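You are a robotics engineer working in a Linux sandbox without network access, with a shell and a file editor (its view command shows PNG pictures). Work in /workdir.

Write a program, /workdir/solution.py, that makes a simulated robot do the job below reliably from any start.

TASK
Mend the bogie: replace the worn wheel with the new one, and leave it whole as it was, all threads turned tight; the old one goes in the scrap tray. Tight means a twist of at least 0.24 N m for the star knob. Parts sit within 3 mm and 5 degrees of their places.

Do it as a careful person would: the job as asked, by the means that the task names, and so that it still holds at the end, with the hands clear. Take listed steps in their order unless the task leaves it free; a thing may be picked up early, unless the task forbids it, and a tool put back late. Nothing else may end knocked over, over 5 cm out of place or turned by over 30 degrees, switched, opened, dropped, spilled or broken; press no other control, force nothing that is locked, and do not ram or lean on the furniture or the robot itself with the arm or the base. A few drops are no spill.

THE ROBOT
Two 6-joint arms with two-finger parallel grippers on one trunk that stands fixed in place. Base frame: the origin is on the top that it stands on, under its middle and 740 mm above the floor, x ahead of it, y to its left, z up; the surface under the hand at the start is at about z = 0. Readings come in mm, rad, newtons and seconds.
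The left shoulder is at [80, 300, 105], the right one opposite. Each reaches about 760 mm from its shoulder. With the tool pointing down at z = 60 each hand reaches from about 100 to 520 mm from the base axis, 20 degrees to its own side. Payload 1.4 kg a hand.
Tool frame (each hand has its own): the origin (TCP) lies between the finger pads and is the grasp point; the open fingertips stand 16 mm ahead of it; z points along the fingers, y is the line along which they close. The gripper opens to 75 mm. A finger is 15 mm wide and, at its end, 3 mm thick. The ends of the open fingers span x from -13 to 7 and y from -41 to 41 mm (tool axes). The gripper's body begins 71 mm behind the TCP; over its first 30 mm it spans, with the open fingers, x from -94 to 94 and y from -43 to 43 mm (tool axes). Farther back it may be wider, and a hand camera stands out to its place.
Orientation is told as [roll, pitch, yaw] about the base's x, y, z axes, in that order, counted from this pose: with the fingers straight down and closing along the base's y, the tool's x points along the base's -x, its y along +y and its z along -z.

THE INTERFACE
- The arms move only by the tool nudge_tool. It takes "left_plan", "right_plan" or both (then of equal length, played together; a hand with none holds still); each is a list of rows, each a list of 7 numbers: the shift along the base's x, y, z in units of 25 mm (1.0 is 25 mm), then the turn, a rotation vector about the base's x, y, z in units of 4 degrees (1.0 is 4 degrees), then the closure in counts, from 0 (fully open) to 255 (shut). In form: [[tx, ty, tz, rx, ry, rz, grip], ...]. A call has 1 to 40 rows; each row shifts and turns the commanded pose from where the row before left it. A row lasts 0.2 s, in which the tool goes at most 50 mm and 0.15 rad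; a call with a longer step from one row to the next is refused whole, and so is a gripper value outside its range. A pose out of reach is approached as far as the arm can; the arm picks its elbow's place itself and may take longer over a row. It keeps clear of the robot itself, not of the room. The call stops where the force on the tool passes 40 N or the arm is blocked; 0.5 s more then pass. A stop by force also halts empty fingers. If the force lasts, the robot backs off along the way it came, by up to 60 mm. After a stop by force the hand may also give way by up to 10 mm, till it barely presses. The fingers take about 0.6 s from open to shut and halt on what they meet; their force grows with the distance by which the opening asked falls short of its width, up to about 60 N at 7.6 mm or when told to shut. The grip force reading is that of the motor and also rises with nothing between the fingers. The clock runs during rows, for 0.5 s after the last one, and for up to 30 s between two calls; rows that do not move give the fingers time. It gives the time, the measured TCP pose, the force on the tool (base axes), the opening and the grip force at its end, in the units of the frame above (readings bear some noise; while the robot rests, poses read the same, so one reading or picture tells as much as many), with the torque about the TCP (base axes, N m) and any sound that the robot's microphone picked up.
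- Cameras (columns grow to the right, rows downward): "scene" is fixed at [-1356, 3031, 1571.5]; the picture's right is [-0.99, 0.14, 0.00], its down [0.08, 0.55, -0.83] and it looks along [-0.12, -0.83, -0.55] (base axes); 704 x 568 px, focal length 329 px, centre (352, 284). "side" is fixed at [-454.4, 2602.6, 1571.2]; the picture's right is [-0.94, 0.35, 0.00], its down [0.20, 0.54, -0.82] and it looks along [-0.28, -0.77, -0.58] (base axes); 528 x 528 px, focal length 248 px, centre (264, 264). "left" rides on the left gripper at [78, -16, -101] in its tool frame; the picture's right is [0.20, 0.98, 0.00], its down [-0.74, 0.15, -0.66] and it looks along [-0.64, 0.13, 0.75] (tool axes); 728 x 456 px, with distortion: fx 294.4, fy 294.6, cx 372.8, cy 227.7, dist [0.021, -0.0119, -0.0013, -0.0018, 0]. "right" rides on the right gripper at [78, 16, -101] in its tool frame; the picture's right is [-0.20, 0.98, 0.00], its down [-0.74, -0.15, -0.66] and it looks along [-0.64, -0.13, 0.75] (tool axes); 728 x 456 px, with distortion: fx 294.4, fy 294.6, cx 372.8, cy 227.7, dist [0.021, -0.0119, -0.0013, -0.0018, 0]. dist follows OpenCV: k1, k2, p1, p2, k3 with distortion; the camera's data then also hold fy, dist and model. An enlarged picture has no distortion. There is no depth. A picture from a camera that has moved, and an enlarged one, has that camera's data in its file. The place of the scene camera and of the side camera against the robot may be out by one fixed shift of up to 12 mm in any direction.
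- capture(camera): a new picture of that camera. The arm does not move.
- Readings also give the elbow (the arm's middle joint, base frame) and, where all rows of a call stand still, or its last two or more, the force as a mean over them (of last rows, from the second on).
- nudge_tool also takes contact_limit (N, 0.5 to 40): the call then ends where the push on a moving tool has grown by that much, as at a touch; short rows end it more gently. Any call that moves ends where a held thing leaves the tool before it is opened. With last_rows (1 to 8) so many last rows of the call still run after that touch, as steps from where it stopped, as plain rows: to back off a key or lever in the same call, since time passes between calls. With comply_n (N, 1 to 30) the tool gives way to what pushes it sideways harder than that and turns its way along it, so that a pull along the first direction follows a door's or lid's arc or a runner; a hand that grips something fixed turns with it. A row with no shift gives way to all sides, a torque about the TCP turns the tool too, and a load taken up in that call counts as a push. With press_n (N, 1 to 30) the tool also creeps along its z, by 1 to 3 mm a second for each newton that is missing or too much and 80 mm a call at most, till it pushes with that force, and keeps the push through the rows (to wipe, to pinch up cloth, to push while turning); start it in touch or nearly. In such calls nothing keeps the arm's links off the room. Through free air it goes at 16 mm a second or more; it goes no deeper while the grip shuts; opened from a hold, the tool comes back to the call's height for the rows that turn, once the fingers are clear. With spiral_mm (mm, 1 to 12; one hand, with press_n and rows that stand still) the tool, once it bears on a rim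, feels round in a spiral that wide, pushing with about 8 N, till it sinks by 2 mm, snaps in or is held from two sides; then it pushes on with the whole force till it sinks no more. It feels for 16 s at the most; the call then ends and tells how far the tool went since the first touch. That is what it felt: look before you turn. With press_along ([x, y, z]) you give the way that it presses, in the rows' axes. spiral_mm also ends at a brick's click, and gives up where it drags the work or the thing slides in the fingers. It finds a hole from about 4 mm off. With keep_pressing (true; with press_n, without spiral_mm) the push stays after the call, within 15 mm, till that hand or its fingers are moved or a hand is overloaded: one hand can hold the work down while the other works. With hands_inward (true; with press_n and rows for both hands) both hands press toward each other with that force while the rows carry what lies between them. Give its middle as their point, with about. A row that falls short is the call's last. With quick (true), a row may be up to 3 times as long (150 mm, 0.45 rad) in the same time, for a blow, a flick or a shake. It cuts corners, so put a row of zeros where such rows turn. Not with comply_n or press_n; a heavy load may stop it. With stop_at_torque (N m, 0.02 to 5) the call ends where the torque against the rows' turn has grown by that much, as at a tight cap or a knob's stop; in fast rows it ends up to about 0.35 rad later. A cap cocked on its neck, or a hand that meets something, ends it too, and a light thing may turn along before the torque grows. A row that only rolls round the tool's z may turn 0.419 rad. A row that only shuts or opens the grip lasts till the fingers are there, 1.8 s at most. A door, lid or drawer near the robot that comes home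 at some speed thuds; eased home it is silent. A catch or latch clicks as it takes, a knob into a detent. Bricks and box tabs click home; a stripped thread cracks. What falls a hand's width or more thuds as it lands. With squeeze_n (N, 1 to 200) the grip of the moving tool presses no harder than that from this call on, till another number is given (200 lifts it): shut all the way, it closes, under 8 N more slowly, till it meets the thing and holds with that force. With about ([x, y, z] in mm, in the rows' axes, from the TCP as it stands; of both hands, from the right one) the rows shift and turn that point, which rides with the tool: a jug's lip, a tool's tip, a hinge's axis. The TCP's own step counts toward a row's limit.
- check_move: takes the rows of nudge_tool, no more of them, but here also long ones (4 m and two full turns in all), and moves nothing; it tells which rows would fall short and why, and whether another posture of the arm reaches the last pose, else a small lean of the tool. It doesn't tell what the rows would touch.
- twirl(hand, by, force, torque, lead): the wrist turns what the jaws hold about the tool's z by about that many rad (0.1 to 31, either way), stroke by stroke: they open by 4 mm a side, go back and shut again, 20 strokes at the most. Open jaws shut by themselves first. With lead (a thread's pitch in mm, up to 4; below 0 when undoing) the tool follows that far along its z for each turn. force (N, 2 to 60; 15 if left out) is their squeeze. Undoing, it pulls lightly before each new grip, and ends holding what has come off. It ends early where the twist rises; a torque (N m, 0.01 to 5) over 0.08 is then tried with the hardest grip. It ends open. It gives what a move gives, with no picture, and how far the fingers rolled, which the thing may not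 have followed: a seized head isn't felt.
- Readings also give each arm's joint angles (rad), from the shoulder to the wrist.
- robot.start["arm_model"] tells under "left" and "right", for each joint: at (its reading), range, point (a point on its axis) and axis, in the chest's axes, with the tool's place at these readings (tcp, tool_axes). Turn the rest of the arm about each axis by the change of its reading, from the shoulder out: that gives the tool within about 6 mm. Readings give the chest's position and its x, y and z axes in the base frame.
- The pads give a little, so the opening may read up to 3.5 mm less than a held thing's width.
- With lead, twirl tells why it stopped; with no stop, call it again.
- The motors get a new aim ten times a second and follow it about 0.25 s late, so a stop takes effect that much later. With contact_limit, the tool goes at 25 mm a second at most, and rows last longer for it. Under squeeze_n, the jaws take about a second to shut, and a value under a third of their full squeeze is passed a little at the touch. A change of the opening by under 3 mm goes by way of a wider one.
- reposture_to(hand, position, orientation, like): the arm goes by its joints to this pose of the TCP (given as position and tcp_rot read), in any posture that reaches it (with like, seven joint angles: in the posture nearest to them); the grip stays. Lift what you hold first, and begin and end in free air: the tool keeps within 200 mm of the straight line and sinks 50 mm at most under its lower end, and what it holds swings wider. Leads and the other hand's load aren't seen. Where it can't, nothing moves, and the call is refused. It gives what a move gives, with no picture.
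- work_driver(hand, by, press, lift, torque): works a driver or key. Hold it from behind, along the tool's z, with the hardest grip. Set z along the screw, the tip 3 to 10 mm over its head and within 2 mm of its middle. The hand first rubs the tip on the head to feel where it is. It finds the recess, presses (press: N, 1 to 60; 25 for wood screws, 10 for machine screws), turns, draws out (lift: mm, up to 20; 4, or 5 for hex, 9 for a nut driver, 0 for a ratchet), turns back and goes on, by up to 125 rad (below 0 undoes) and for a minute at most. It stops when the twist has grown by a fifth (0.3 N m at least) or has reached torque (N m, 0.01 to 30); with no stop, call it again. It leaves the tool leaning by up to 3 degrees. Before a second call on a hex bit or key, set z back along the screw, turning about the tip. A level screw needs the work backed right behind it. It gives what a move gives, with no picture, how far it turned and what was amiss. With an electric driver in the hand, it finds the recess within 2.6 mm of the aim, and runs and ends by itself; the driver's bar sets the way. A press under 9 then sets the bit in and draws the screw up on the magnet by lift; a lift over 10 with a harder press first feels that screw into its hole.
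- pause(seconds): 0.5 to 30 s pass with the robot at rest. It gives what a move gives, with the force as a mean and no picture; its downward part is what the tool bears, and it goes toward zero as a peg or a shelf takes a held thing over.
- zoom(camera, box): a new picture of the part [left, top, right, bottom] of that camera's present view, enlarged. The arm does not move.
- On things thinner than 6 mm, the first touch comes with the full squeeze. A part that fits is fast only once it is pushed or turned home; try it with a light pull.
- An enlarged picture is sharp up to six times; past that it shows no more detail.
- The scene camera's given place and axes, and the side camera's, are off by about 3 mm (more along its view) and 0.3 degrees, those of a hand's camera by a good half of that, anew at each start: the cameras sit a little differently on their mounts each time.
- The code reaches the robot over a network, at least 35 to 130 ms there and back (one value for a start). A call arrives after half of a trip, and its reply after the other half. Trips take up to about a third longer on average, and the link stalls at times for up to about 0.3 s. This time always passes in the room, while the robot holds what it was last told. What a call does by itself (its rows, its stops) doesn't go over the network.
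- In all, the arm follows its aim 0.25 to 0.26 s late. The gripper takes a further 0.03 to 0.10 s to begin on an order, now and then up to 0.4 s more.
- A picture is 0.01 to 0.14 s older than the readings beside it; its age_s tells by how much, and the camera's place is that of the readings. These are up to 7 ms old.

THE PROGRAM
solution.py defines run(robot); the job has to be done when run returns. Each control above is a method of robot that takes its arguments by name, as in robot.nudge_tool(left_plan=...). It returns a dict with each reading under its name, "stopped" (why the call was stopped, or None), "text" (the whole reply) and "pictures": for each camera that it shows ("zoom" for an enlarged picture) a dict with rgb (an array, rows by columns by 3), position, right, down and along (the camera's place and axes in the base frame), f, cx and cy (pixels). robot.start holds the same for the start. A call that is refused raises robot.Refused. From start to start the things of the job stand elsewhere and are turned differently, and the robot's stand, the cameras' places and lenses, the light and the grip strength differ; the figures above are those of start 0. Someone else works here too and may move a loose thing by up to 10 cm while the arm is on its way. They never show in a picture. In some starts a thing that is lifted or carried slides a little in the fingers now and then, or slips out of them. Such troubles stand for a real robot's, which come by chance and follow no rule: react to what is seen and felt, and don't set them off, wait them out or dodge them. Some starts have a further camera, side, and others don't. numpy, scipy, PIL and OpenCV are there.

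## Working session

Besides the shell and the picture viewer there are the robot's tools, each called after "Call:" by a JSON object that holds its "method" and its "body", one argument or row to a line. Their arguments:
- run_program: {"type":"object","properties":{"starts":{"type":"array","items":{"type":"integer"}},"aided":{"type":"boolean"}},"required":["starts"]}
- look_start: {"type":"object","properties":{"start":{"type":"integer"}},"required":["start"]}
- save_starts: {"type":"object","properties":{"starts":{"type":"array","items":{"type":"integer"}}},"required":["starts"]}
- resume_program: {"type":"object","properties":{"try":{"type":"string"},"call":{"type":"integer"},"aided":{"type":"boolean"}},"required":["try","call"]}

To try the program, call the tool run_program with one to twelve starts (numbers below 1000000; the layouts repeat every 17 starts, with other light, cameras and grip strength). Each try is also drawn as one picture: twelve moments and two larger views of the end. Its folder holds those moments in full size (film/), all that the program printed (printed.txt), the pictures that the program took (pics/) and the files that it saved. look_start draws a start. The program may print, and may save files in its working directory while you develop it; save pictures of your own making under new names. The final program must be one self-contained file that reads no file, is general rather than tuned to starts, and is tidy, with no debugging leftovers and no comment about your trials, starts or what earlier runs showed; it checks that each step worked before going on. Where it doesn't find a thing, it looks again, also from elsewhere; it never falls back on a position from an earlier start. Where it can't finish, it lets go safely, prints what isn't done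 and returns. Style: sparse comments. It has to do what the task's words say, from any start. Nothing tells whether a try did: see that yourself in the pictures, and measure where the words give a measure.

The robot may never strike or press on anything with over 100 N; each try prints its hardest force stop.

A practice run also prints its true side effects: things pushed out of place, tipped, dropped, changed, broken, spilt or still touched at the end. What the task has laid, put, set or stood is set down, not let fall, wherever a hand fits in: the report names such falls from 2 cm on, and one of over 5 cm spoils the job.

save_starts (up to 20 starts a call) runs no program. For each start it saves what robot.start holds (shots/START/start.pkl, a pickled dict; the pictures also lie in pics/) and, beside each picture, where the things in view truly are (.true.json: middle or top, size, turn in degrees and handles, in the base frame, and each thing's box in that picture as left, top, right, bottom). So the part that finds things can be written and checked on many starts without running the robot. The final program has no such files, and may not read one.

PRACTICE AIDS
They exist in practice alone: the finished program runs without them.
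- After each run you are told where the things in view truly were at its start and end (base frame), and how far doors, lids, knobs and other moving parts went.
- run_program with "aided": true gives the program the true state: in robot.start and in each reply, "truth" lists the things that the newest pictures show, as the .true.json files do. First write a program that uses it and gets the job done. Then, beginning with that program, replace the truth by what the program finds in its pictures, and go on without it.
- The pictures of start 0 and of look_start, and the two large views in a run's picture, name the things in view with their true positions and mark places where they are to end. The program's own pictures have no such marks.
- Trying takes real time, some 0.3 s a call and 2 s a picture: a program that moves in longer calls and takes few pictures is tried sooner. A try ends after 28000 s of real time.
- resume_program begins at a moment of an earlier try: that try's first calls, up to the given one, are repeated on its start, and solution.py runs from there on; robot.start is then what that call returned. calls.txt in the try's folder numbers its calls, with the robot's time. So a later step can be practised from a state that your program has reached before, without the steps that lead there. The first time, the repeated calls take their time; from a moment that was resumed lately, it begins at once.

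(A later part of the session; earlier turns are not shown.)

View /workdir/pics/a.png

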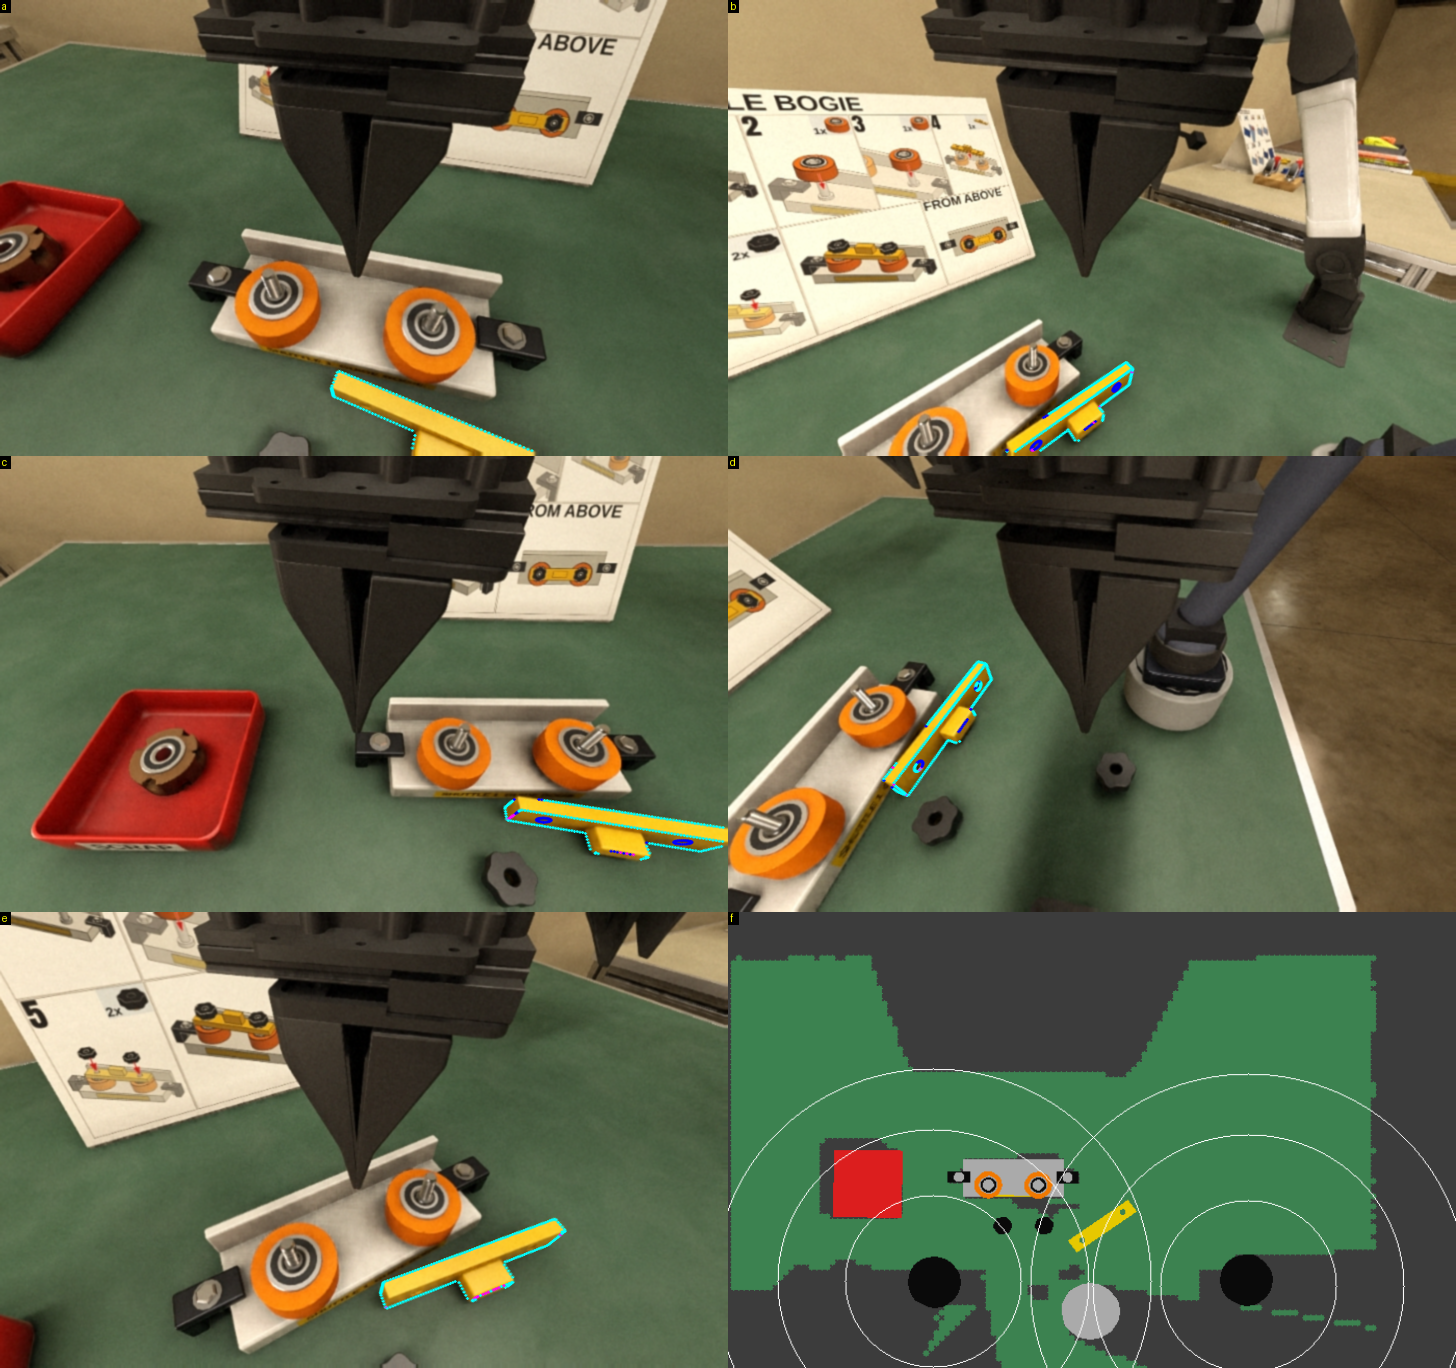

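```bash
cd /workdir && ls && wc -l src/*.py dev/*.py
```

```text
dev
pics
runs
shots
solution.py
src
src_024
start0
    89 src/a_base.py
   229 src/b_vision.py
   170 src/c_shapes.py
   239 src/d_arm.py
   650 src/e_job.py
    28 dev/common.py
     9 dev/ed.py
    36 dev/fitfing.py
    61 dev/fitgeo.py
     8 dev/fitgeo2.py
    17 dev/fr.py
    12 dev/fr2.py
    22 dev/fr3.py
    49 dev/full.py
    41 dev/geo.py
    42 dev/harness.py
    38 dev/kin.py
     9 dev/lg.py
    18 dev/map.py
    17 dev/montage.py
     7 dev/mv.py
     4 dev/sh.py
    10 dev/show.py
    15 dev/t1.py
     7 dev/t10.py
    27 dev/t11.py
     7 dev/t12.py
    23 dev/t13.py
    18 dev/t14.py
    16 dev/t15.py
    17 dev/t16.py
     8 dev/t17.py
     9 dev/t18.py
     8 dev/t19.py
    12 dev/t2.py
    13 dev/t20.py
     7 dev/t21.py
    17 dev/t22.py
    19 dev/t3.py
    10 dev/t4.py
    32 dev/t5.py
    20 dev/t6.py
    16 dev/t7.py
    15 dev/t8.py
    30 dev/t9.py
    18 dev/w1.py
    39 dev/x1.py
    21 dev/x2.py
    24 dev/x3.py
    36 dev/x4.py
    16 dev/x5.py
    24 dev/xlib.py
    26 dev/y0.py
    25 dev/y1.py
    23 dev/y2.py
    12 dev/y3.py
    22 dev/y4.py
     6 dev/y5.py
    17 dev/y6.py
    23 dev/y7.py
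    22 dev/z1.py
    23 dev/z2.py
    25 dev/z3.py
    22 dev/z4.py
  2575 total
```

```bash
cd /workdir && cat src/a_base.py src/b_vision.py
```

```text
"""Replace the worn wheel of the shuttle bogie."""
from itertools import product

import cv2
import numpy as np
from scipy.ndimage import maximum_filter1d
from scipy.spatial import ConvexHull
from scipy.spatial.transform import Rotation

UP = np.array([0.0, 0.0, 1.0])
FINGERS_DOWN = np.diag([-1.0, 1.0, -1.0])


class Failed(Exception):
    """A step that could not be done."""


class Lost(Failed):
    """A thing that no look has found."""


def rot(vector):
    return Rotation.from_rotvec(vector).as_matrix()


def unrot(matrix):
    return Rotation.from_matrix(matrix).as_rotvec()


def pose(position=(0, 0, 0), axes=None):
    T = np.eye(4)
    T[:3, 3] = position
    if axes is not None:
        T[:3, :3] = axes
    return T


def flat(x, y, z=0.0, yaw=0.0):
    return pose((x, y, z), rot(UP * yaw))


def fingers_down(xy, z, yaw):
    return pose((*xy, z), rot(UP * yaw) @ FINGERS_DOWN)


def inv(T):
    return pose(-T[:3, :3].T @ T[:3, 3], T[:3, :3].T)


def apply(T, points):
    return np.asarray(points, float) @ T[:3, :3].T + T[:3, 3]


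def shifted(T, shift, turn=(0, 0, 0)):
    return pose(T[:3, 3] + shift, rot(turn) @ T[:3, :3])


def raised(T, by):
    return shifted(T, UP * by)


def between(A, B):
    """The shift and turn that lead from pose A to pose B."""
    return np.r_[B[:3, 3] - A[:3, 3], unrot(B[:3, :3] @ A[:3, :3].T)]


def yaw_of(T):
    return np.arctan2(-T[0, 1], T[1, 1])


def tilt_of(T):
    return np.arccos(np.clip(T[2, 2], -1, 1))


def wrap(angle, period=2 * np.pi):
    return (angle + period / 2) % period - period / 2


def norm(v):
    return np.linalg.norm(v, axis=-1)


def unit(v):
    return v / (norm(v)[..., None] + 1e-12)


def doubt(*spreads):
    return np.diag(np.square(np.array(spreads, float)))

# ---------------------------------------------------------------- pictures

MAT, GREY, BLACK, YELLOW, ORANGE, BROWN, RED = range(7)
# Mean and spread of log(r/g), log(b/g) and log brightness, with the mat as the white balance.
COLOURS = np.array([
    [[-0.29, -0.21, -0.15], [0.06, 0.06, 0.45]],
    [[-0.02, -0.09, 0.35], [0.06, 0.08, 0.35]],
    [[-0.02, -0.10, -0.95], [0.08, 0.11, 0.42]],
    [[0.20, -1.45, 0.45], [0.08, 0.38, 0.40]],
    [[0.60, -1.40, 0.50], [0.11, 0.33, 0.40]],
    [[0.27, -0.44, -0.20], [0.06, 0.09, 0.40]],
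    [[1.25, -0.20, 0.40], [0.33, 0.12, 0.40]]], np.float32)


class View:
    """A picture without distortion, with its camera's pose and each pixel's colour classes."""

    def __init__(self, picture):
        self.f, self.centre = picture["f"], np.array([picture["cx"], picture["cy"]]) - 0.5
        axes = np.array([picture["right"], picture["down"], picture["along"]]).T
        self.camera = pose(picture["position"], Rotation.from_matrix(axes).as_matrix())
        rgb = np.ascontiguousarray(picture["rgb"], np.float32)
        if "dist" in picture:
            K = np.array([[self.f, 0, self.centre[0]], [0, self.f, self.centre[1]], [0, 0, 1]])
            lens = K.copy()
            lens[1, 1] = picture["fy"]
            maps = cv2.initUndistortRectifyMap(lens, np.array(picture["dist"], float), None, K,
                                               rgb.shape[1::-1], cv2.CV_32FC1)
            rgb = cv2.remap(rgb, *maps, cv2.INTER_LINEAR, borderMode=cv2.BORDER_REPLICATE)
        self.size, self.hand, self.anchored = np.array(rgb.shape[1::-1]), None, False
        self.rgb = cv2.GaussianBlur(rgb, (0, 0), 0.7)
        log = np.log(cv2.GaussianBlur(rgb, (0, 0), 1.0) + 10)
        tone = np.dstack([log[..., 0] - log[..., 1], log[..., 2] - log[..., 1], log.max(2)])
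        green = (tone[..., 0] + tone[..., 1] < -0.25) & (tone[..., 0] < -0.06) & (tone[..., 2] > 4.2)
        mat = np.median(tone[green], axis=0) if green.sum() > 3000 else np.float32([-0.2, -0.21, 4.8])
        tone += np.float32([-0.3, -0.22, 0]) - mat
        odds = np.dstack([(1 + (((tone - mean) / spread) ** 2).sum(2) / 8) ** -5.5 / spread.prod()
                          for mean, spread in COLOURS])
        self.classes = odds / (odds.sum(2, keepdims=True) + 1e-20)

    def project(self, points):
        c = apply(inv(self.camera), points)
        return c[..., :2] / np.maximum(c[..., 2:], 1e-3) * self.f + self.centre

    def rays(self, pixels):
        xy = (np.asarray(pixels, float) - self.centre) / self.f
        return unit(np.concatenate([xy, np.ones_like(xy[..., :1])], -1) @ self.camera[:3, :3].T)

    def at_height(self, pixels, z):
        rays, eye = self.rays(pixels), self.camera[:3, 3]
        return eye + rays * (z - eye[2]) / np.minimum(rays[..., 2:], -1e-3)

    def shows(self, pixels, margin=0):
        return np.all((pixels >= margin) & (pixels <= self.size - 1 - margin), axis=-1)

    def chance(self, pixels, colour):
        uv = np.clip(np.rint(pixels), 0, self.size - 1).astype(int)
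        return self.classes[uv[..., 1], uv[..., 0], colour]

    def sample(self, pixels):
        return cv2.remap(self.rgb, pixels.astype(np.float32), None, cv2.INTER_LINEAR,
                         borderMode=cv2.BORDER_REPLICATE)


# ---------------------------------------------------------------- shapes

class Solid:
    """A convex piece. Each row of edges is a point, its tangent and the radius of the rounding."""

    def __init__(self, colour, corners, edges, slack=0.3):
        self.colour, self.edges, self.slack = colour, np.vstack(edges), slack
        self.corners = np.array(corners, float)
        self.planes = np.unique(ConvexHull(self.corners).equations.round(4), axis=0)

    def hit(self, eye, rays, shrink=0.0):
        """How far each ray goes before it enters, and whether it does so through an end face."""
        speed = rays @ self.planes[:, :3].T + 1e-12
        reach = -(self.planes[:, :3] @ eye + self.planes[:, 3] + shrink) / speed
        entries = np.where(speed < 0, reach, -np.inf)
        enter, leave = entries.max(1), np.where(speed > 0, reach, np.inf).min(1)
        end_face = np.abs(self.planes[entries.argmax(1), 2]) > 0.95
        return np.where((enter < leave) & (enter > 0), enter, np.inf), end_face


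def line(a, b, radius=0.0, step=2.0):
    a, b = np.array(a, float), np.array(b, float)
    n = max(1, int(norm(b - a) / step))
    points = a + (np.arange(n)[:, None] + 0.5) / n * (b - a)
    return np.vstack([np.c_[points, np.tile(np.r_[unit(b - a), r], (n, 1))] for r in {radius, -radius}])


def loop(points):
    tangents = unit(np.roll(points, -1, 0) - np.roll(points, 1, 0))
    return np.c_[points, tangents, np.zeros(len(points))]


def circle(radius, z, n, x=0.0, y=0.0):
    a = np.arange(n) * 2 * np.pi / n
    return np.c_[x + radius * np.cos(a), y + radius * np.sin(a), np.full(n, float(z))]


def box(colour, xs, ys, zs, radius=0.0):
    low, high = np.array([xs, ys, zs], float).T
    picks = np.array(list(np.ndindex(2, 2, 2)), bool)
    inner = np.where(picks, high - radius, low + radius)
    edges = [line(inner[i], inner[i | bit], radius) for i in range(8) for bit in (1, 2, 4) if not i & bit]
    return Solid(colour, np.where(picks, high, low), edges, 0.3 + 0.45 * radius)


def disc(colour, radius, z0, z1, x=0.0, y=0.0):
    n = int(16 + 2.5 * radius)
    edges = [loop(circle(radius, z1, n, x, y))]
    if abs(z1 - z0) > 0.7:
        edges += [loop(circle(radius, z0, n, x, y)), line((x, y, z0), (x, y, z1), radius, 1.5)]
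    return Solid(colour, np.vstack([circle(radius, z, 24, x, y) for z in (z0, z1)]), edges)


class Body:
    """Solids that move together."""

    def __init__(self, solids, place):
        self.solids, self.pose, self.spread = solids, place, None

    @property
    def xy(self):
        return self.pose[:2, 3]

    def corners(self):
        return apply(self.pose, np.vstack([s.corners for s in self.solids]))


# ---------------------------------------------------------------- matching shapes to pictures

def cast(bodies, eye, rays, shrunk=False):
    """For each ray: distance, colour, end face or not, and index of the first body met."""
    n = len(rays)
    depth, colour, face, owner = np.full(n, np.inf), np.full(n, MAT), np.zeros(n, bool), np.full(n, -1)
    for index, body in enumerate(bodies):
        origin, local = apply(inv(body.pose), eye), rays @ body.pose[:3, :3]
        for solid in body.solids:
            d, end_face = solid.hit(origin, local, solid.slack if shrunk else 0.0)
            near = d < depth
            depth[near], colour[near], face[near], owner[near] = d[near], solid.colour, end_face[near], index
    return depth, colour, face, owner


def outline(view, body, others):
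    """The body's visible edge points, their normals, the colours either side, and which lie on its silhouette."""
    eye, bodies = view.camera[:3, 3], [body] + list(others)
    edges = np.vstack([s.edges for s in body.solids])
    slack = np.concatenate([np.full(len(s.edges), s.slack) for s in body.solids])
    own = np.concatenate([np.full(len(s.edges), s.colour) for s in body.solids])
    points = apply(body.pose, edges[:, :3])
    across = unit(np.cross(edges[:, 3:6] @ body.pose[:3, :3].T, points - eye))
    points = points + across * edges[:, 6:]
    keep = view.shows(view.project(points), 4)
    keep[keep] = cast(bodies, eye, unit(points[keep] - eye), True)[0] > norm(points[keep] - eye) - 0.3
    points, across, own = points[keep], across[keep], own[keep]
    step = across * (slack[keep, None] + 0.4)
    a, b = (cast(bodies, eye, unit(points + s * step - eye)) for s in (-1, 1))
    distance = norm(points - eye)
    keep = (a[1] != b[1]) | ((a[2] != b[2]) & (edges[keep, 6] == 0) & (a[3] == b[3]))
    keep &= ((a[3] == 0) & (a[1] == own)) | ((b[3] == 0) & (b[1] == own))
    keep &= ~((a[2] | b[2]) & (a[3] == b[3]) & (np.abs(unit(points - eye) @ body.pose[:3, 2]) < 0.25))
    for side in (a, b):
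        keep &= ((side[3] == 0) & (side[1] == own)) | (side[0] > distance - 3)
    return points[keep], across[keep], a[1][keep], b[1][keep], (a[3] != b[3])[keep]


def match(view, points, across, before, after, reach):
    """Seeks each edge within reach pixels along its normal: pixels found, normals and weights."""
    pixels = view.project(points)
    along = unit(view.project(points + 0.1 * np.cross(across, unit(points - view.camera[:3, 3]))) - pixels)
    normals = along[:, ::-1] * (1, -1)
    normals *= np.sign(((view.project(points + 0.1 * across) - pixels) * normals).sum(1))[:, None]
    step, side = max(0.5, reach / 20), 6
    half = int(round(reach / step))
    offsets = np.arange(-half - side, half + side + 1) * step
    track = pixels[:, None] + offsets[:, None] * normals[:, None]
    rgb = sum(view.sample(track + s * along[:, None]) for s in (-1.5, 0, 1.5)) / 3
    slope = np.gradient(rgb, axis=1) / min(step, 1.0)
    strength = norm(slope)
    pa, pb = view.chance(track, before[:, None]), view.chance(track, after[:, None])
    pa, pb = (np.where((c == MAT)[:, None], 0.6 * p + 0.4 * (1 - q), p)
              for c, p, q in ((before, pa, pb), (after, pb, pa)))
    inner = np.arange(side, side + 2 * half + 1)
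    agree = (np.mean([pa[:, inner - k] for k in range(2, side + 1)], 0)
             * np.mean([pb[:, inner + k] for k in range(2, side + 1)], 0))
    score = np.sqrt(strength[:, inner]) * agree * np.exp(-0.5 * (offsets[inner] / reach) ** 2)
    rows = np.arange(len(points))
    best = score.argmax(1)
    weights = np.clip(agree[rows, best] * 3, 0, 1) * (agree[rows, best] > 0.08)
    weights *= (before != after) | (reach < 4)
    best = best + side
    best += np.array([strength[rows, best + k] for k in range(-2, 3)]).argmax(0) - 2
    left, mid, right = (strength[rows, best + k] for k in (-1, 0, 1))
    fine = np.clip(0.5 * (right - left) / np.maximum(2 * mid - left - right, 1e-3), -1, 1)
    weights *= np.clip((mid - 3) / 10, 0, 1)
    return pixels + (offsets[best] + fine * step)[:, None] * normals, normals, weights


def track(view, body, others, spread, reaches=(16, 8, 4, 2.5)):
    """Moves the body onto its edges in the picture and gives the share of its silhouette that fits.

    spread is the covariance of its pose along and about its own axes, in mm and rad."""
    prior, share, body.spread = body.pose, 0.0, spread
    stiffness = np.linalg.inv(spread)
    for reach in reaches:
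        points, across, before, after, outer = outline(view, body, others)
        if len(points) < 12:
            return 0.0
        found, normals, weights = match(view, points, across, before, after, reach)
        local = apply(inv(body.pose), points)
        for scale in np.geomspace(reach, max(0.5, reach / 6), 6):
            pixels = view.project(apply(body.pose, local))
            miss = ((found - pixels) * normals).sum(1)
            slope = np.array([((view.project(apply(body.pose, local + 0.01 * e)) - pixels) * normals).sum(1)
                              for e in np.eye(3)]).T / 0.01
            J = np.c_[slope, np.cross(local, slope)]
            w = weights / (1 + (miss / scale) ** 2) ** 2 / (1 + 1.5 * scale) ** 2
            off = between(np.eye(4), inv(prior) @ body.pose)
            body.spread = np.linalg.inv(J.T @ (J * w[:, None]) + stiffness)
            move = body.spread @ (J.T @ (w * miss) - stiffness @ off)
            body.pose = body.pose @ pose(move[:3], rot(move[3:]))
        share = np.sum(outer & (np.abs(miss) < max(1.2, reach / 3)) & (weights > 0.1)) / max(outer.sum(), 1)
        body.debug = (local, found, normals, weights, miss, before, after)
    return share
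```

```bash
cd /workdir && cat src/c_shapes.py src/d_arm.py
```

```text
# ---------------------------------------------------------------- the things of the job
# Each has its origin under its middle. The bogie's x runs through the studs, its y toward the back wall.

STUD_X, STUD_TOP = 48.0, 76.5
WHEEL_SEAT, GUARD_SEAT, KNOB_SEAT = 25.0, 52.0, 62.0


def frame_shape():
    solids = [box(GREY, (-95.7, 95.7), (-22, 50), (0, 18), 1.5), box(GREY, (-96, 96), (44, 50), (10, 45.8), 1.5),
              box(YELLOW, (-60, 60), (-22.2, -21), (2.5, 15))]
    for s in (-1, 1):
        solids += [box(BLACK, sorted((s * 83.5, s * 125.2)), (4.6, 25.9), (18, 26.4), 1.5),
                   box(BLACK, sorted((s * 115, s * 125.2)), (4.6, 25.9), (0, 20), 1.5),
                   disc(GREY, 8.8, 26.8, 27.4, s * 104.4, 15.2),
                   disc(GREY, 6, 18, GUARD_SEAT, s * STUD_X), disc(GREY, 3.8, 50, STUD_TOP, s * STUD_X)]
    return solids


def wheel_shape(colour):
    return [disc(colour, 26, 2.3, 23.7), disc(GREY, 16.7, 0, 26), disc(BLACK, 14.2, 25.4, 26.05),
            disc(GREY, 9.5, 25.5, 26.1)]


def guard_shape():
    return [box(YELLOW, (-70, 70), (-13, 13), (0, 10)), box(YELLOW, (-15.9, 15.9), (-6.9, 6.9), (6, 26), 1.5),
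            disc(MAT, 4.6, 9.5, 10.05, -STUD_X), disc(MAT, 4.6, 9.5, 10.05, STUD_X)]


def knob_shape():
    radius = 15.58 - 1.25 * np.cos(np.arange(72) * np.pi / 6)
    low, high = circle(radius, 5.6, 72), circle(radius, 17, 72)
    return [Solid(BLACK, np.vstack([low, high]), [loop(low), loop(high)], 1.0)]


def tray_shape():
    whole, walls = (-65, 65), ((-65, -61.5), (61.5, 65))
    return ([box(RED, whole, whole, (0, 4), 1.5)] + [box(RED, wall, (-62, 62), (0, 35), 1.5) for wall in walls]
            + [box(RED, (-62, 62), wall, (0, 35), 1.5) for wall in walls])


def robot_shape():
    """The trunk's post and the feet of both arms."""
    return [disc(GREY, 55, 0, 250), disc(BLACK, 50, 0, 150, 60, 300), disc(BLACK, 50, 0, 150, 60, -300)]


def hand_shape(width):
    """The fingers at this opening, and the gripper's body, in the tool frame."""
    sections = [(15.7, 5.8, -6.1, 2.8), (-12.0, 6.35, -27.7, 7.4), (-50.0, 6.8, -60.0, 22.8), (-75.0, 8.0, -90.0, 36.0)]
    solids = [Solid(BLACK, box(BLACK, (-94, 12), (-70, 70), (-150, -58)).corners, [np.zeros((0, 7))])]
    for s in (-1, 1):
        rings = [np.array([(front, 0, z), (front, s * thick, z), (back, s * 2.8, z), (back, 0, z)])
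                 + (0, s * width / 2, 0) for z, front, back, thick in sections]
        for a, b, sides in zip(rings, rings[1:], ((0, 1, 3), (0, 1), ())):
            edges = [np.zeros((0, 7))] + [line(a[i], b[i], 0, 1.0) for i in sides]
            if a is rings[0]:
                edges += [line(a[i], a[i - 1], 0, 0.5) for i in (0, 1)]
            solids.append(Solid(BLACK, np.vstack([a, b]), edges))
    return solids


def likeness(view, body, others):
    """The share of the body that is in sight, and how well it and its surroundings have the right colours."""
    corners = view.project(body.corners())
    low, high = corners.min(0), corners.max(0)
    if np.any(high - low > 5 * view.size):
        return 0.0, 0.0, 0.0
    ticks = np.linspace(-0.1, 1.1, 36)
    pixels = low + (high - low) * np.dstack(np.meshgrid(ticks, ticks)).reshape(-1, 2)
    eye, rays = view.camera[:3, 3], view.rays(pixels)
    whole = cast([body], eye, rays)[3] == 0
    _, colour, _, owner = cast([body] + list(others), eye, rays)
    chance = view.chance(pixels, colour)
    own, around = view.shows(pixels) & (owner == 0), view.shows(pixels) & (owner != 0)
    if not own.any():
        return 0.0, 0.0, 0.0
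    return own.sum() / whole.sum(), chance[own].mean(), chance[around].mean() if around.any() else 1.0


def patches(view, colour, hidden_by=()):
    """The pixels of each patch of a colour that no known body accounts for, largest first."""
    mask = (view.classes[..., colour] > 0.5).astype(np.uint8)
    for body in hidden_by:
        for solid in body.solids:
            corners = apply(body.pose, solid.corners)
            if solid.colour == colour and apply(inv(view.camera), corners)[:, 2].min() > 1:
                hull = cv2.convexHull(np.clip(view.project(corners), -2e4, 2e4).astype(np.int32))
                cv2.fillConvexPoly(mask, hull, 0)
                cv2.polylines(mask, [hull], True, 0, 5)
    mask = cv2.morphologyEx(mask, cv2.MORPH_OPEN, np.ones((3, 3), np.uint8))
    count, labels, stats, _ = cv2.connectedComponentsWithStats(mask)
    order = sorted(range(1, count), key=lambda i: -stats[i, cv2.CC_STAT_AREA])
    return [np.argwhere(labels == i)[:, ::-1] for i in order[:14] if stats[i, cv2.CC_STAT_AREA] > 40]


def footprints(view, colour, height, lengths, hidden_by):
    """Middle and direction of each patch that, taken to lie at this height, has a length in the given range."""
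    for pixels in patches(view, colour, hidden_by):
        points = view.at_height(pixels, height)[:, :2].astype(np.float32)
        middle, sides, angle = cv2.minAreaRect(points)
        if lengths[0] < max(sides) < lengths[1] and norm(middle - view.camera[:2, 3]) < 850:
            yield np.array(middle), np.radians(angle) + (np.pi / 2 if sides[1] > sides[0] else 0)


def best_fit(view, guesses, others, spread, reaches):
    """The guess that fits the picture best once it is tracked, and its score."""
    best, best_score = None, 0.0
    for body in guesses:
        if likeness(view, body, others)[2] < 0.25:
            continue
        share = track(view, body, others, spread, reaches)
        seen, colours, mat = likeness(view, body, others)
        score = share * colours * min(1.0, seen / 0.8) * min(1.0, mat / 0.5)
        if score > best_score:
            best, best_score = body, score
    return best, best_score


def placed(solids, T):
    """The same solids, moved."""
    return [Solid(s.colour, apply(T, s.corners),
                  [np.c_[apply(T, s.edges[:, :3]), s.edges[:, 3:6] @ T[:3, :3].T, s.edges[:, 6]]], s.slack)
            for s in solids]


def bogie_shape(worn_side):
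    solids = frame_shape() + placed(guard_shape(), flat(0, 0, GUARD_SEAT))
    for s in (-1, 1):
        solids += placed(wheel_shape(BROWN if s == worn_side else ORANGE)[:2], flat(s * STUD_X, 0, WHEEL_SEAT))
        solids += placed(knob_shape(), flat(s * STUD_X, 0, KNOB_SEAT))
    return solids


def worn_side(views, place):
    return max((-1, 1), key=lambda side: sum(likeness(view, Body(bogie_shape(side), place), [view.hand])[1]
                                             for view in views))


def find_bogie(view):
    """The whole bogie in a picture, and its score."""
    shape, spread = bogie_shape(0), doubt(40, 40, 30, 0.07, 0.07, 0.3)
    guesses = [Body(shape, flat(*middle, 0, yaw + flip))
               for middle, yaw in footprints(view, YELLOW, 62, (60, 230), [view.hand]) for flip in (0, np.pi)]
    body, _ = best_fit(view, guesses, [view.hand], spread, (30, 20, 12, 6))
    guesses = [Body(bogie_shape(worn_side([view], body.pose)), body.pose)] if body else []
    return best_fit(view, guesses, [view.hand], spread, (12, 6, 4, 2.5))


def joined(bodies, origin):
    return Body([s for body in bodies for s in placed(body.solids, inv(origin) @ body.pose)], origin)


def hand_points(width):
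    """Points all over the fingers, the gripper's body and the camera."""
    points = [(x, y, z) for x, z in [(x, -71) for x in range(-94, 12, 15)] + [(40, -90), (70, -90), (96, -84), (112, -102)]
              for y in range(-42, 43, 14)]
    for z in (*np.arange(15.7, -25, -4), -37, -50, -64):
        back, thick = np.interp(z, (-64, -12, 15.7), (-94, -31, -6.5)), np.interp(z, (-50, -12, 15.7), (24, 8, 2.8))
        points += [(x, s * (width / 2 + t), z)
                   for x in np.linspace(back, 6.5, 2 + int(-back / 12)) for s in (-1, 1) for t in (0, thick)]
    return np.array(points)


def clearance(points, bodies):
    """How near the points come to the bodies."""
    gaps = [np.inf]
    for body in bodies:
        local = apply(inv(body.pose), points)
        gaps += [(local @ s.planes[:, :3].T + s.planes[:, 3]).max(1).min() for s in body.solids]
    return min(gaps)


# ---------------------------------------------------------------- the arms

JOINTS = [0, 1, 3, 4, 5, 6]
MARGINS = np.array([[0.04, 0.04, 0.5, 0.04, 0.04, 0.1], [-0.04, -0.04, -0.04, -0.07, -0.04, -0.1]])
# How far each joint trails its aim by friction and sags by weight, in rad; the second at a lever of 300 mm.
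LAG, SAG = np.array([[6.5, 20.5, 18, 17.5, 12, 14.5], [0, 2, 4, 0, 0, 0]]) / 1000
CAMERA_MOUNTS = {"left": pose((77.7, -16.0, -100.4), rot((-0.5996, -0.4882, 1.3041))),
                 "right": pose((77.7, 16.0, -100.4), rot((-0.5151, -0.6325, 1.6901)))}
WIDE_OPEN = 75.0
PADS = np.array([-2.0, 0.0, 10.0])


def row(step, closure):
    return np.r_[step[:3] / 25, np.degrees(step[3:]) / 4].round(5).tolist() + [closure]


class Arm:
    """One arm. It takes and gives true poses: its readings, corrected by what its camera has seen."""

    def __init__(self, robot, side):
        self.robot, self.side = robot, side
        model = {key: np.array(value) for key, value in robot.start["arm_model"][side].items()}
        chest = pose(robot.start["chest position"], np.array(robot.start["chest axes"]).T)
        self.rest, self.limits = model["at"][JOINTS], model["range"][JOINTS].T + MARGINS
        self.points = apply(chest, model["point"][JOINTS])
        self.axes = unit(model["axis"][JOINTS] @ chest[:3, :3].T)
        self.home = chest @ pose(model["tcp"], rot(unrot(model["tool_axes"].T)))
        self.mount, self.opening = CAMERA_MOUNTS[side], WIDE_OPEN
        self.calibrated, self.held, self.hold = False, None, np.eye(4)
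        # A Kalman filter's state: the joints' offsets, their backlash, and the shift of the shoulder.
        self.flaws = np.zeros(15)
        self.doubt = doubt(0.05, 0.02, 0.02, 0.05, 0.03, 0.05, *[0.003] * 6, 20, 20, 8)
        self.residue, self.heading = np.zeros(6), np.zeros(6)
        self.note(robot.start)
        # After a stop the commanded pose is unsure, and is averaged from where the next moves end.
        self.aim, self.moves_since_stop = self.q.copy(), np.full(6, np.inf)

    def forward(self, q):
        """The tool's pose at these joint angles, and its Jacobian."""
        T, axes, points = np.eye(4), np.zeros((6, 3)), np.zeros((6, 3))
        for i, R in enumerate(rot(self.axes * (q - self.rest)[:, None])):
            axes[i], points[i] = T[:3, :3] @ self.axes[i], apply(T, self.points[i])
            T = T @ pose(self.points[i] - R @ self.points[i], R)
        T = T @ self.home
        return T, np.vstack([np.cross(axes, T[:3, 3] - points).T, axes.T])

    def truly(self, q):
        T, J = self.forward(q + self.flaws[:6] + self.flaws[6:12] * self.heading)
        return shifted(T, self.flaws[12:] + self.residue[:3], self.residue[3:]), J

    @property
    def tool(self):
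        return self.truly(self.q)[0]

    def uncertainty(self):
        """How the flaws move the tool, and the covariance of its pose."""
        J = self.truly(self.q)[1]
        H = np.hstack([J, J * self.heading, np.eye(6, 3)])
        return H, H @ self.doubt @ H.T + doubt(0.9, 0.9, 0.9, 0.005, 0.005, 0.005)

    def correct(self, tool, covariance):
        """Learns from the pose at which a picture shows the tool to be."""
        self.residue = np.zeros(6)
        H, expected = self.uncertainty()
        gain = self.doubt @ H.T @ np.linalg.inv(expected)
        self.flaws = self.flaws + gain @ between(self.tool, tool)
        self.doubt = self.doubt - gain @ (expected - covariance) @ gain.T + doubt(*[3e-4] * 6, *[0] * 6, *[0.1] * 3)
        self.residue = between(self.tool, tool)

    def solve(self, target, q, model=None):
        """Joint angles for a pose, and how far they fall short of it."""
        weights = np.array([1, 1, 1, 200, 200, 200])
        for _ in range(20):
            T, J = (model or self.truly)(q)
            miss, J = between(T, target) * weights, J * weights[:, None]
            if norm(miss) < 0.05:
                break
            step = np.linalg.solve(J.T @ J + 25 * np.eye(6), J.T @ miss)
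            q = q + step * min(1, 0.5 / np.abs(step).max())
            q = q if model else np.clip(q, *self.limits)
        return q, norm(miss)

    @property
    def base(self):
        """The pose of the robot's base frame."""
        R = rot(self.axes[0] * self.flaws[0])
        return pose(self.flaws[12:] + self.points[0] - R @ self.points[0], R)

    @property
    def shoulder(self):
        return apply(self.base, self.points[0])[:2]

    def bearing(self, point):
        x, y = np.asarray(point)[:2] - self.shoulder
        return np.arctan2(y, x)

    def reach(self, point):
        return norm(np.asarray(point)[..., :2] - self.shoulder)

    def outward(self, bearing, reach, z, spin=0.0):
        return fingers_down(self.shoulder + reach * np.array([np.cos(bearing), np.sin(bearing)]), z, bearing + spin)

    def leaned(self, target, angle):
        """The pose with the fingers tipped away from the shoulder, about their pads."""
        bearing = self.bearing(target[:3, 3])
        R = rot(angle * np.array([np.sin(bearing), -np.cos(bearing), 0])) @ target[:3, :3]
        return pose(apply(target, PADS) - R @ PADS, R)

    def posture(self, target, lean=0.0):
        """Joint angles that reach a pose, leaning no more than the reach demands, or None."""
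        bearing = self.bearing(target[:3, 3])
        seed = self.rest.copy()
        seed[[0, 5]] = self.axes[0, 2] * bearing, np.clip(wrap(yaw_of(target) - bearing), -1.9, 1.9)
        best, low, high = None, 0.0, lean
        for attempt in range(9):
            angle = (low, high)[attempt] if attempt < 2 else (low + high) / 2
            q, miss = self.solve(self.leaned(target, angle), seed)
            if miss < 0.3:
                best, high, seed = q, angle, q
            else:
                low = angle
            if high - low < 0.004:
                break
        return best

    def note(self, reply):
        def read(name):
            return np.array(reply[f"{self.side}_{name}"], float)

        reading = pose(read("position"), Rotation.from_euler("xyz", read("tcp_rot")).as_matrix() @ FINGERS_DOWN)
        self.q = self.solve(reading, read("joint angles")[JOINTS], self.forward)[0]
        self.width, self.force, self.torque = float(read("width")), read("ft_force"), read("ft_torque")

    def send(self, aims, **options):
        """Plays joint aims as rows. Tells whether all of them ran."""
        rows, last = [], self.forward(self.aim)[0]
        closure = round(255 * (1 - self.opening / WIDE_OPEN))
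        for q in aims:
            T = self.forward(q)[0]
            step, last = between(last, T), T
            parts = int(max(norm(step[:3]) / 48, norm(step[3:]) / (0.44 if options.get("quick") else 0.145))) + 1
            rows += [row(step / parts, closure)] * parts
        self.aim = aims[-1].copy()
        for first in range(0, len(rows), 40):
            reply = self.robot.nudge_tool(**{f"{self.side}_plan": rows[first:first + 40]}, **options)
            self.note(reply)
            if reply["stopped"] or "out of reach" in reply["text"] or "would meet" in reply["text"]:
                self.aim, self.moves_since_stop = self.q.copy(), np.zeros(6)
                return False
        return True

    def follow(self, path, opening=None, touching=False, **options):
        """Sets the fingers, then goes through joint angles, each aim ahead by what friction and backlash take."""
        aims, lead, heading, last = [], np.zeros(6), self.heading, self.q
        if opening is not None:
            aims, self.opening = [self.aim], opening
        for q in path:
            lead = np.clip(lead + (q - last) / 0.002, -1, 1)
            heading, last = np.where(np.abs(lead) > 0.9, lead, heading), q
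            goal = q + self.flaws[6:12] * (self.heading - heading)
            lever = self.reach(apply(self.truly(q)[0], (0, 0, -130))) - 20
            aims.append(goal + (lead * LAG - SAG) * (1, lever / 300, 1, 1, 1, 1))
        before = self.q
        done = self.send(aims, **options)
        play = np.clip(self.heading + (self.q - before) / np.maximum(-self.flaws[6:12], 0.001), -1, 1)
        self.heading = heading if len(path) > 1 else play
        if self.held:
            self.held.pose = self.tool @ self.hold
        if done and path and not touching:
            moved = (np.abs(lead) > 0.9) & (np.abs(self.q - before) > 0.01)
            self.moves_since_stop += moved
            self.aim += moved * (self.q - goal) / np.maximum(self.moves_since_stop, 1)
        return done

    def route(self, targets, stride=35.0, swing=0.13):
        """Joint angles through poses, straight but for skirting the shoulder, in steps of stride mm or swing rad."""
        path = [self.q]
        for target in targets:
            start, goal = path[-1], self.posture(target, lean=0.4)
            if goal is None:
                raise Failed("a place is out of the arm's reach")
            here, there = (self.truly(q)[0][:3, 3] for q in (start, goal))
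            nearest = min(self.reach(here), self.reach(there), 200)
            count = int(max(norm(there - here) / stride, np.abs(goal - start).max() / swing)) + 1
            for share in np.arange(1, count) / count:
                q, point = start + share * (goal - start), here + share * (there - here)
                point[:2] = self.shoulder + max(self.reach(point), nearest) * unit(point[:2] - self.shoulder)
                straight, miss = self.solve(pose(point, self.truly(q)[0][:3, :3]), q)
                path.append(straight if miss < 10 else q)
            path.append(goal)
        return path[1:-1] + [0.25 * path[-2] + 0.75 * path[-1], path[-1]]

    def clears_robot(self, *targets):
        """Whether the way through these poses, and a margin round its end, keeps the arm off the robot itself."""
        poses = [self.forward(q)[0] for q in [self.aim] + self.route(targets, 80, 0.8)[-36:]]
        poses += [shifted(poses[-1], rot(UP * angle) @ (8, 0, -4)) for angle in np.arange(4) * np.pi / 2]
        rows = [row(between(a, b), 0) for a, b in zip(poses, poses[1:])]
        return "would meet" not in self.robot.check_move(**{f"{self.side}_plan": rows})["text"]

    def move(self, *targets, stride=35.0, **options):
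        return self.follow(self.route(targets, stride, 0.36 if options.get("quick") else 0.13), **options)

    def by_wrist(self, point, x, y, yaw):
        """The change of the wrist's joints, which stick least, that shifts a point of the tool and turns about it."""
        tool, J = self.truly(self.q)
        J = J[:, 3:]
        J[:3] += np.cross(J[3:].T, tool[:3, :3] @ point).T
        return np.r_[0, 0, 0, np.linalg.solve(J[[0, 1, 5]], (x, y, yaw))]

    def dipped(self, point, by):
        """Joint angles that lower a point of the tool by the shoulder alone, so that no other joint slips."""
        tool, J = self.truly(self.q)
        rate = J[2, 1] + np.cross(J[3:, 1], tool[:3, :3] @ point)[2]
        return self.q - np.eye(6)[1] * by / rate

    def settle(self, target):
        """Works off what friction has left of the way, and tells whether the pads are there."""
        target = self.truly(self.route([target])[-1])[0]
        for _ in range(4):
            miss, turn = apply(target, PADS) - apply(self.tool, PADS), between(self.tool, target)[3:]
            if abs(miss[2]) > 3.5 or norm(miss[:2]) > 4 or norm(turn[:2]) > 0.035:
                self.move(target)
            elif norm(miss[:2]) > 2.5 or abs(turn[2]) > 0.04:
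                self.follow([self.q + self.by_wrist(PADS, *miss[:2], turn[2])])
            else:
                return True
        return False

    def picture(self, box=None):
        if box is None:
            view = View(self.robot.capture(camera=self.side)["pictures"][self.side])
        else:
            view = View(self.robot.zoom(camera=self.side, box=box)["pictures"]["zoom"])
        return self.locate(view)

    def locate(self, view):
        view.camera, view.hand = self.tool @ self.mount, Body(hand_shape(self.width), self.tool)
        return view
```

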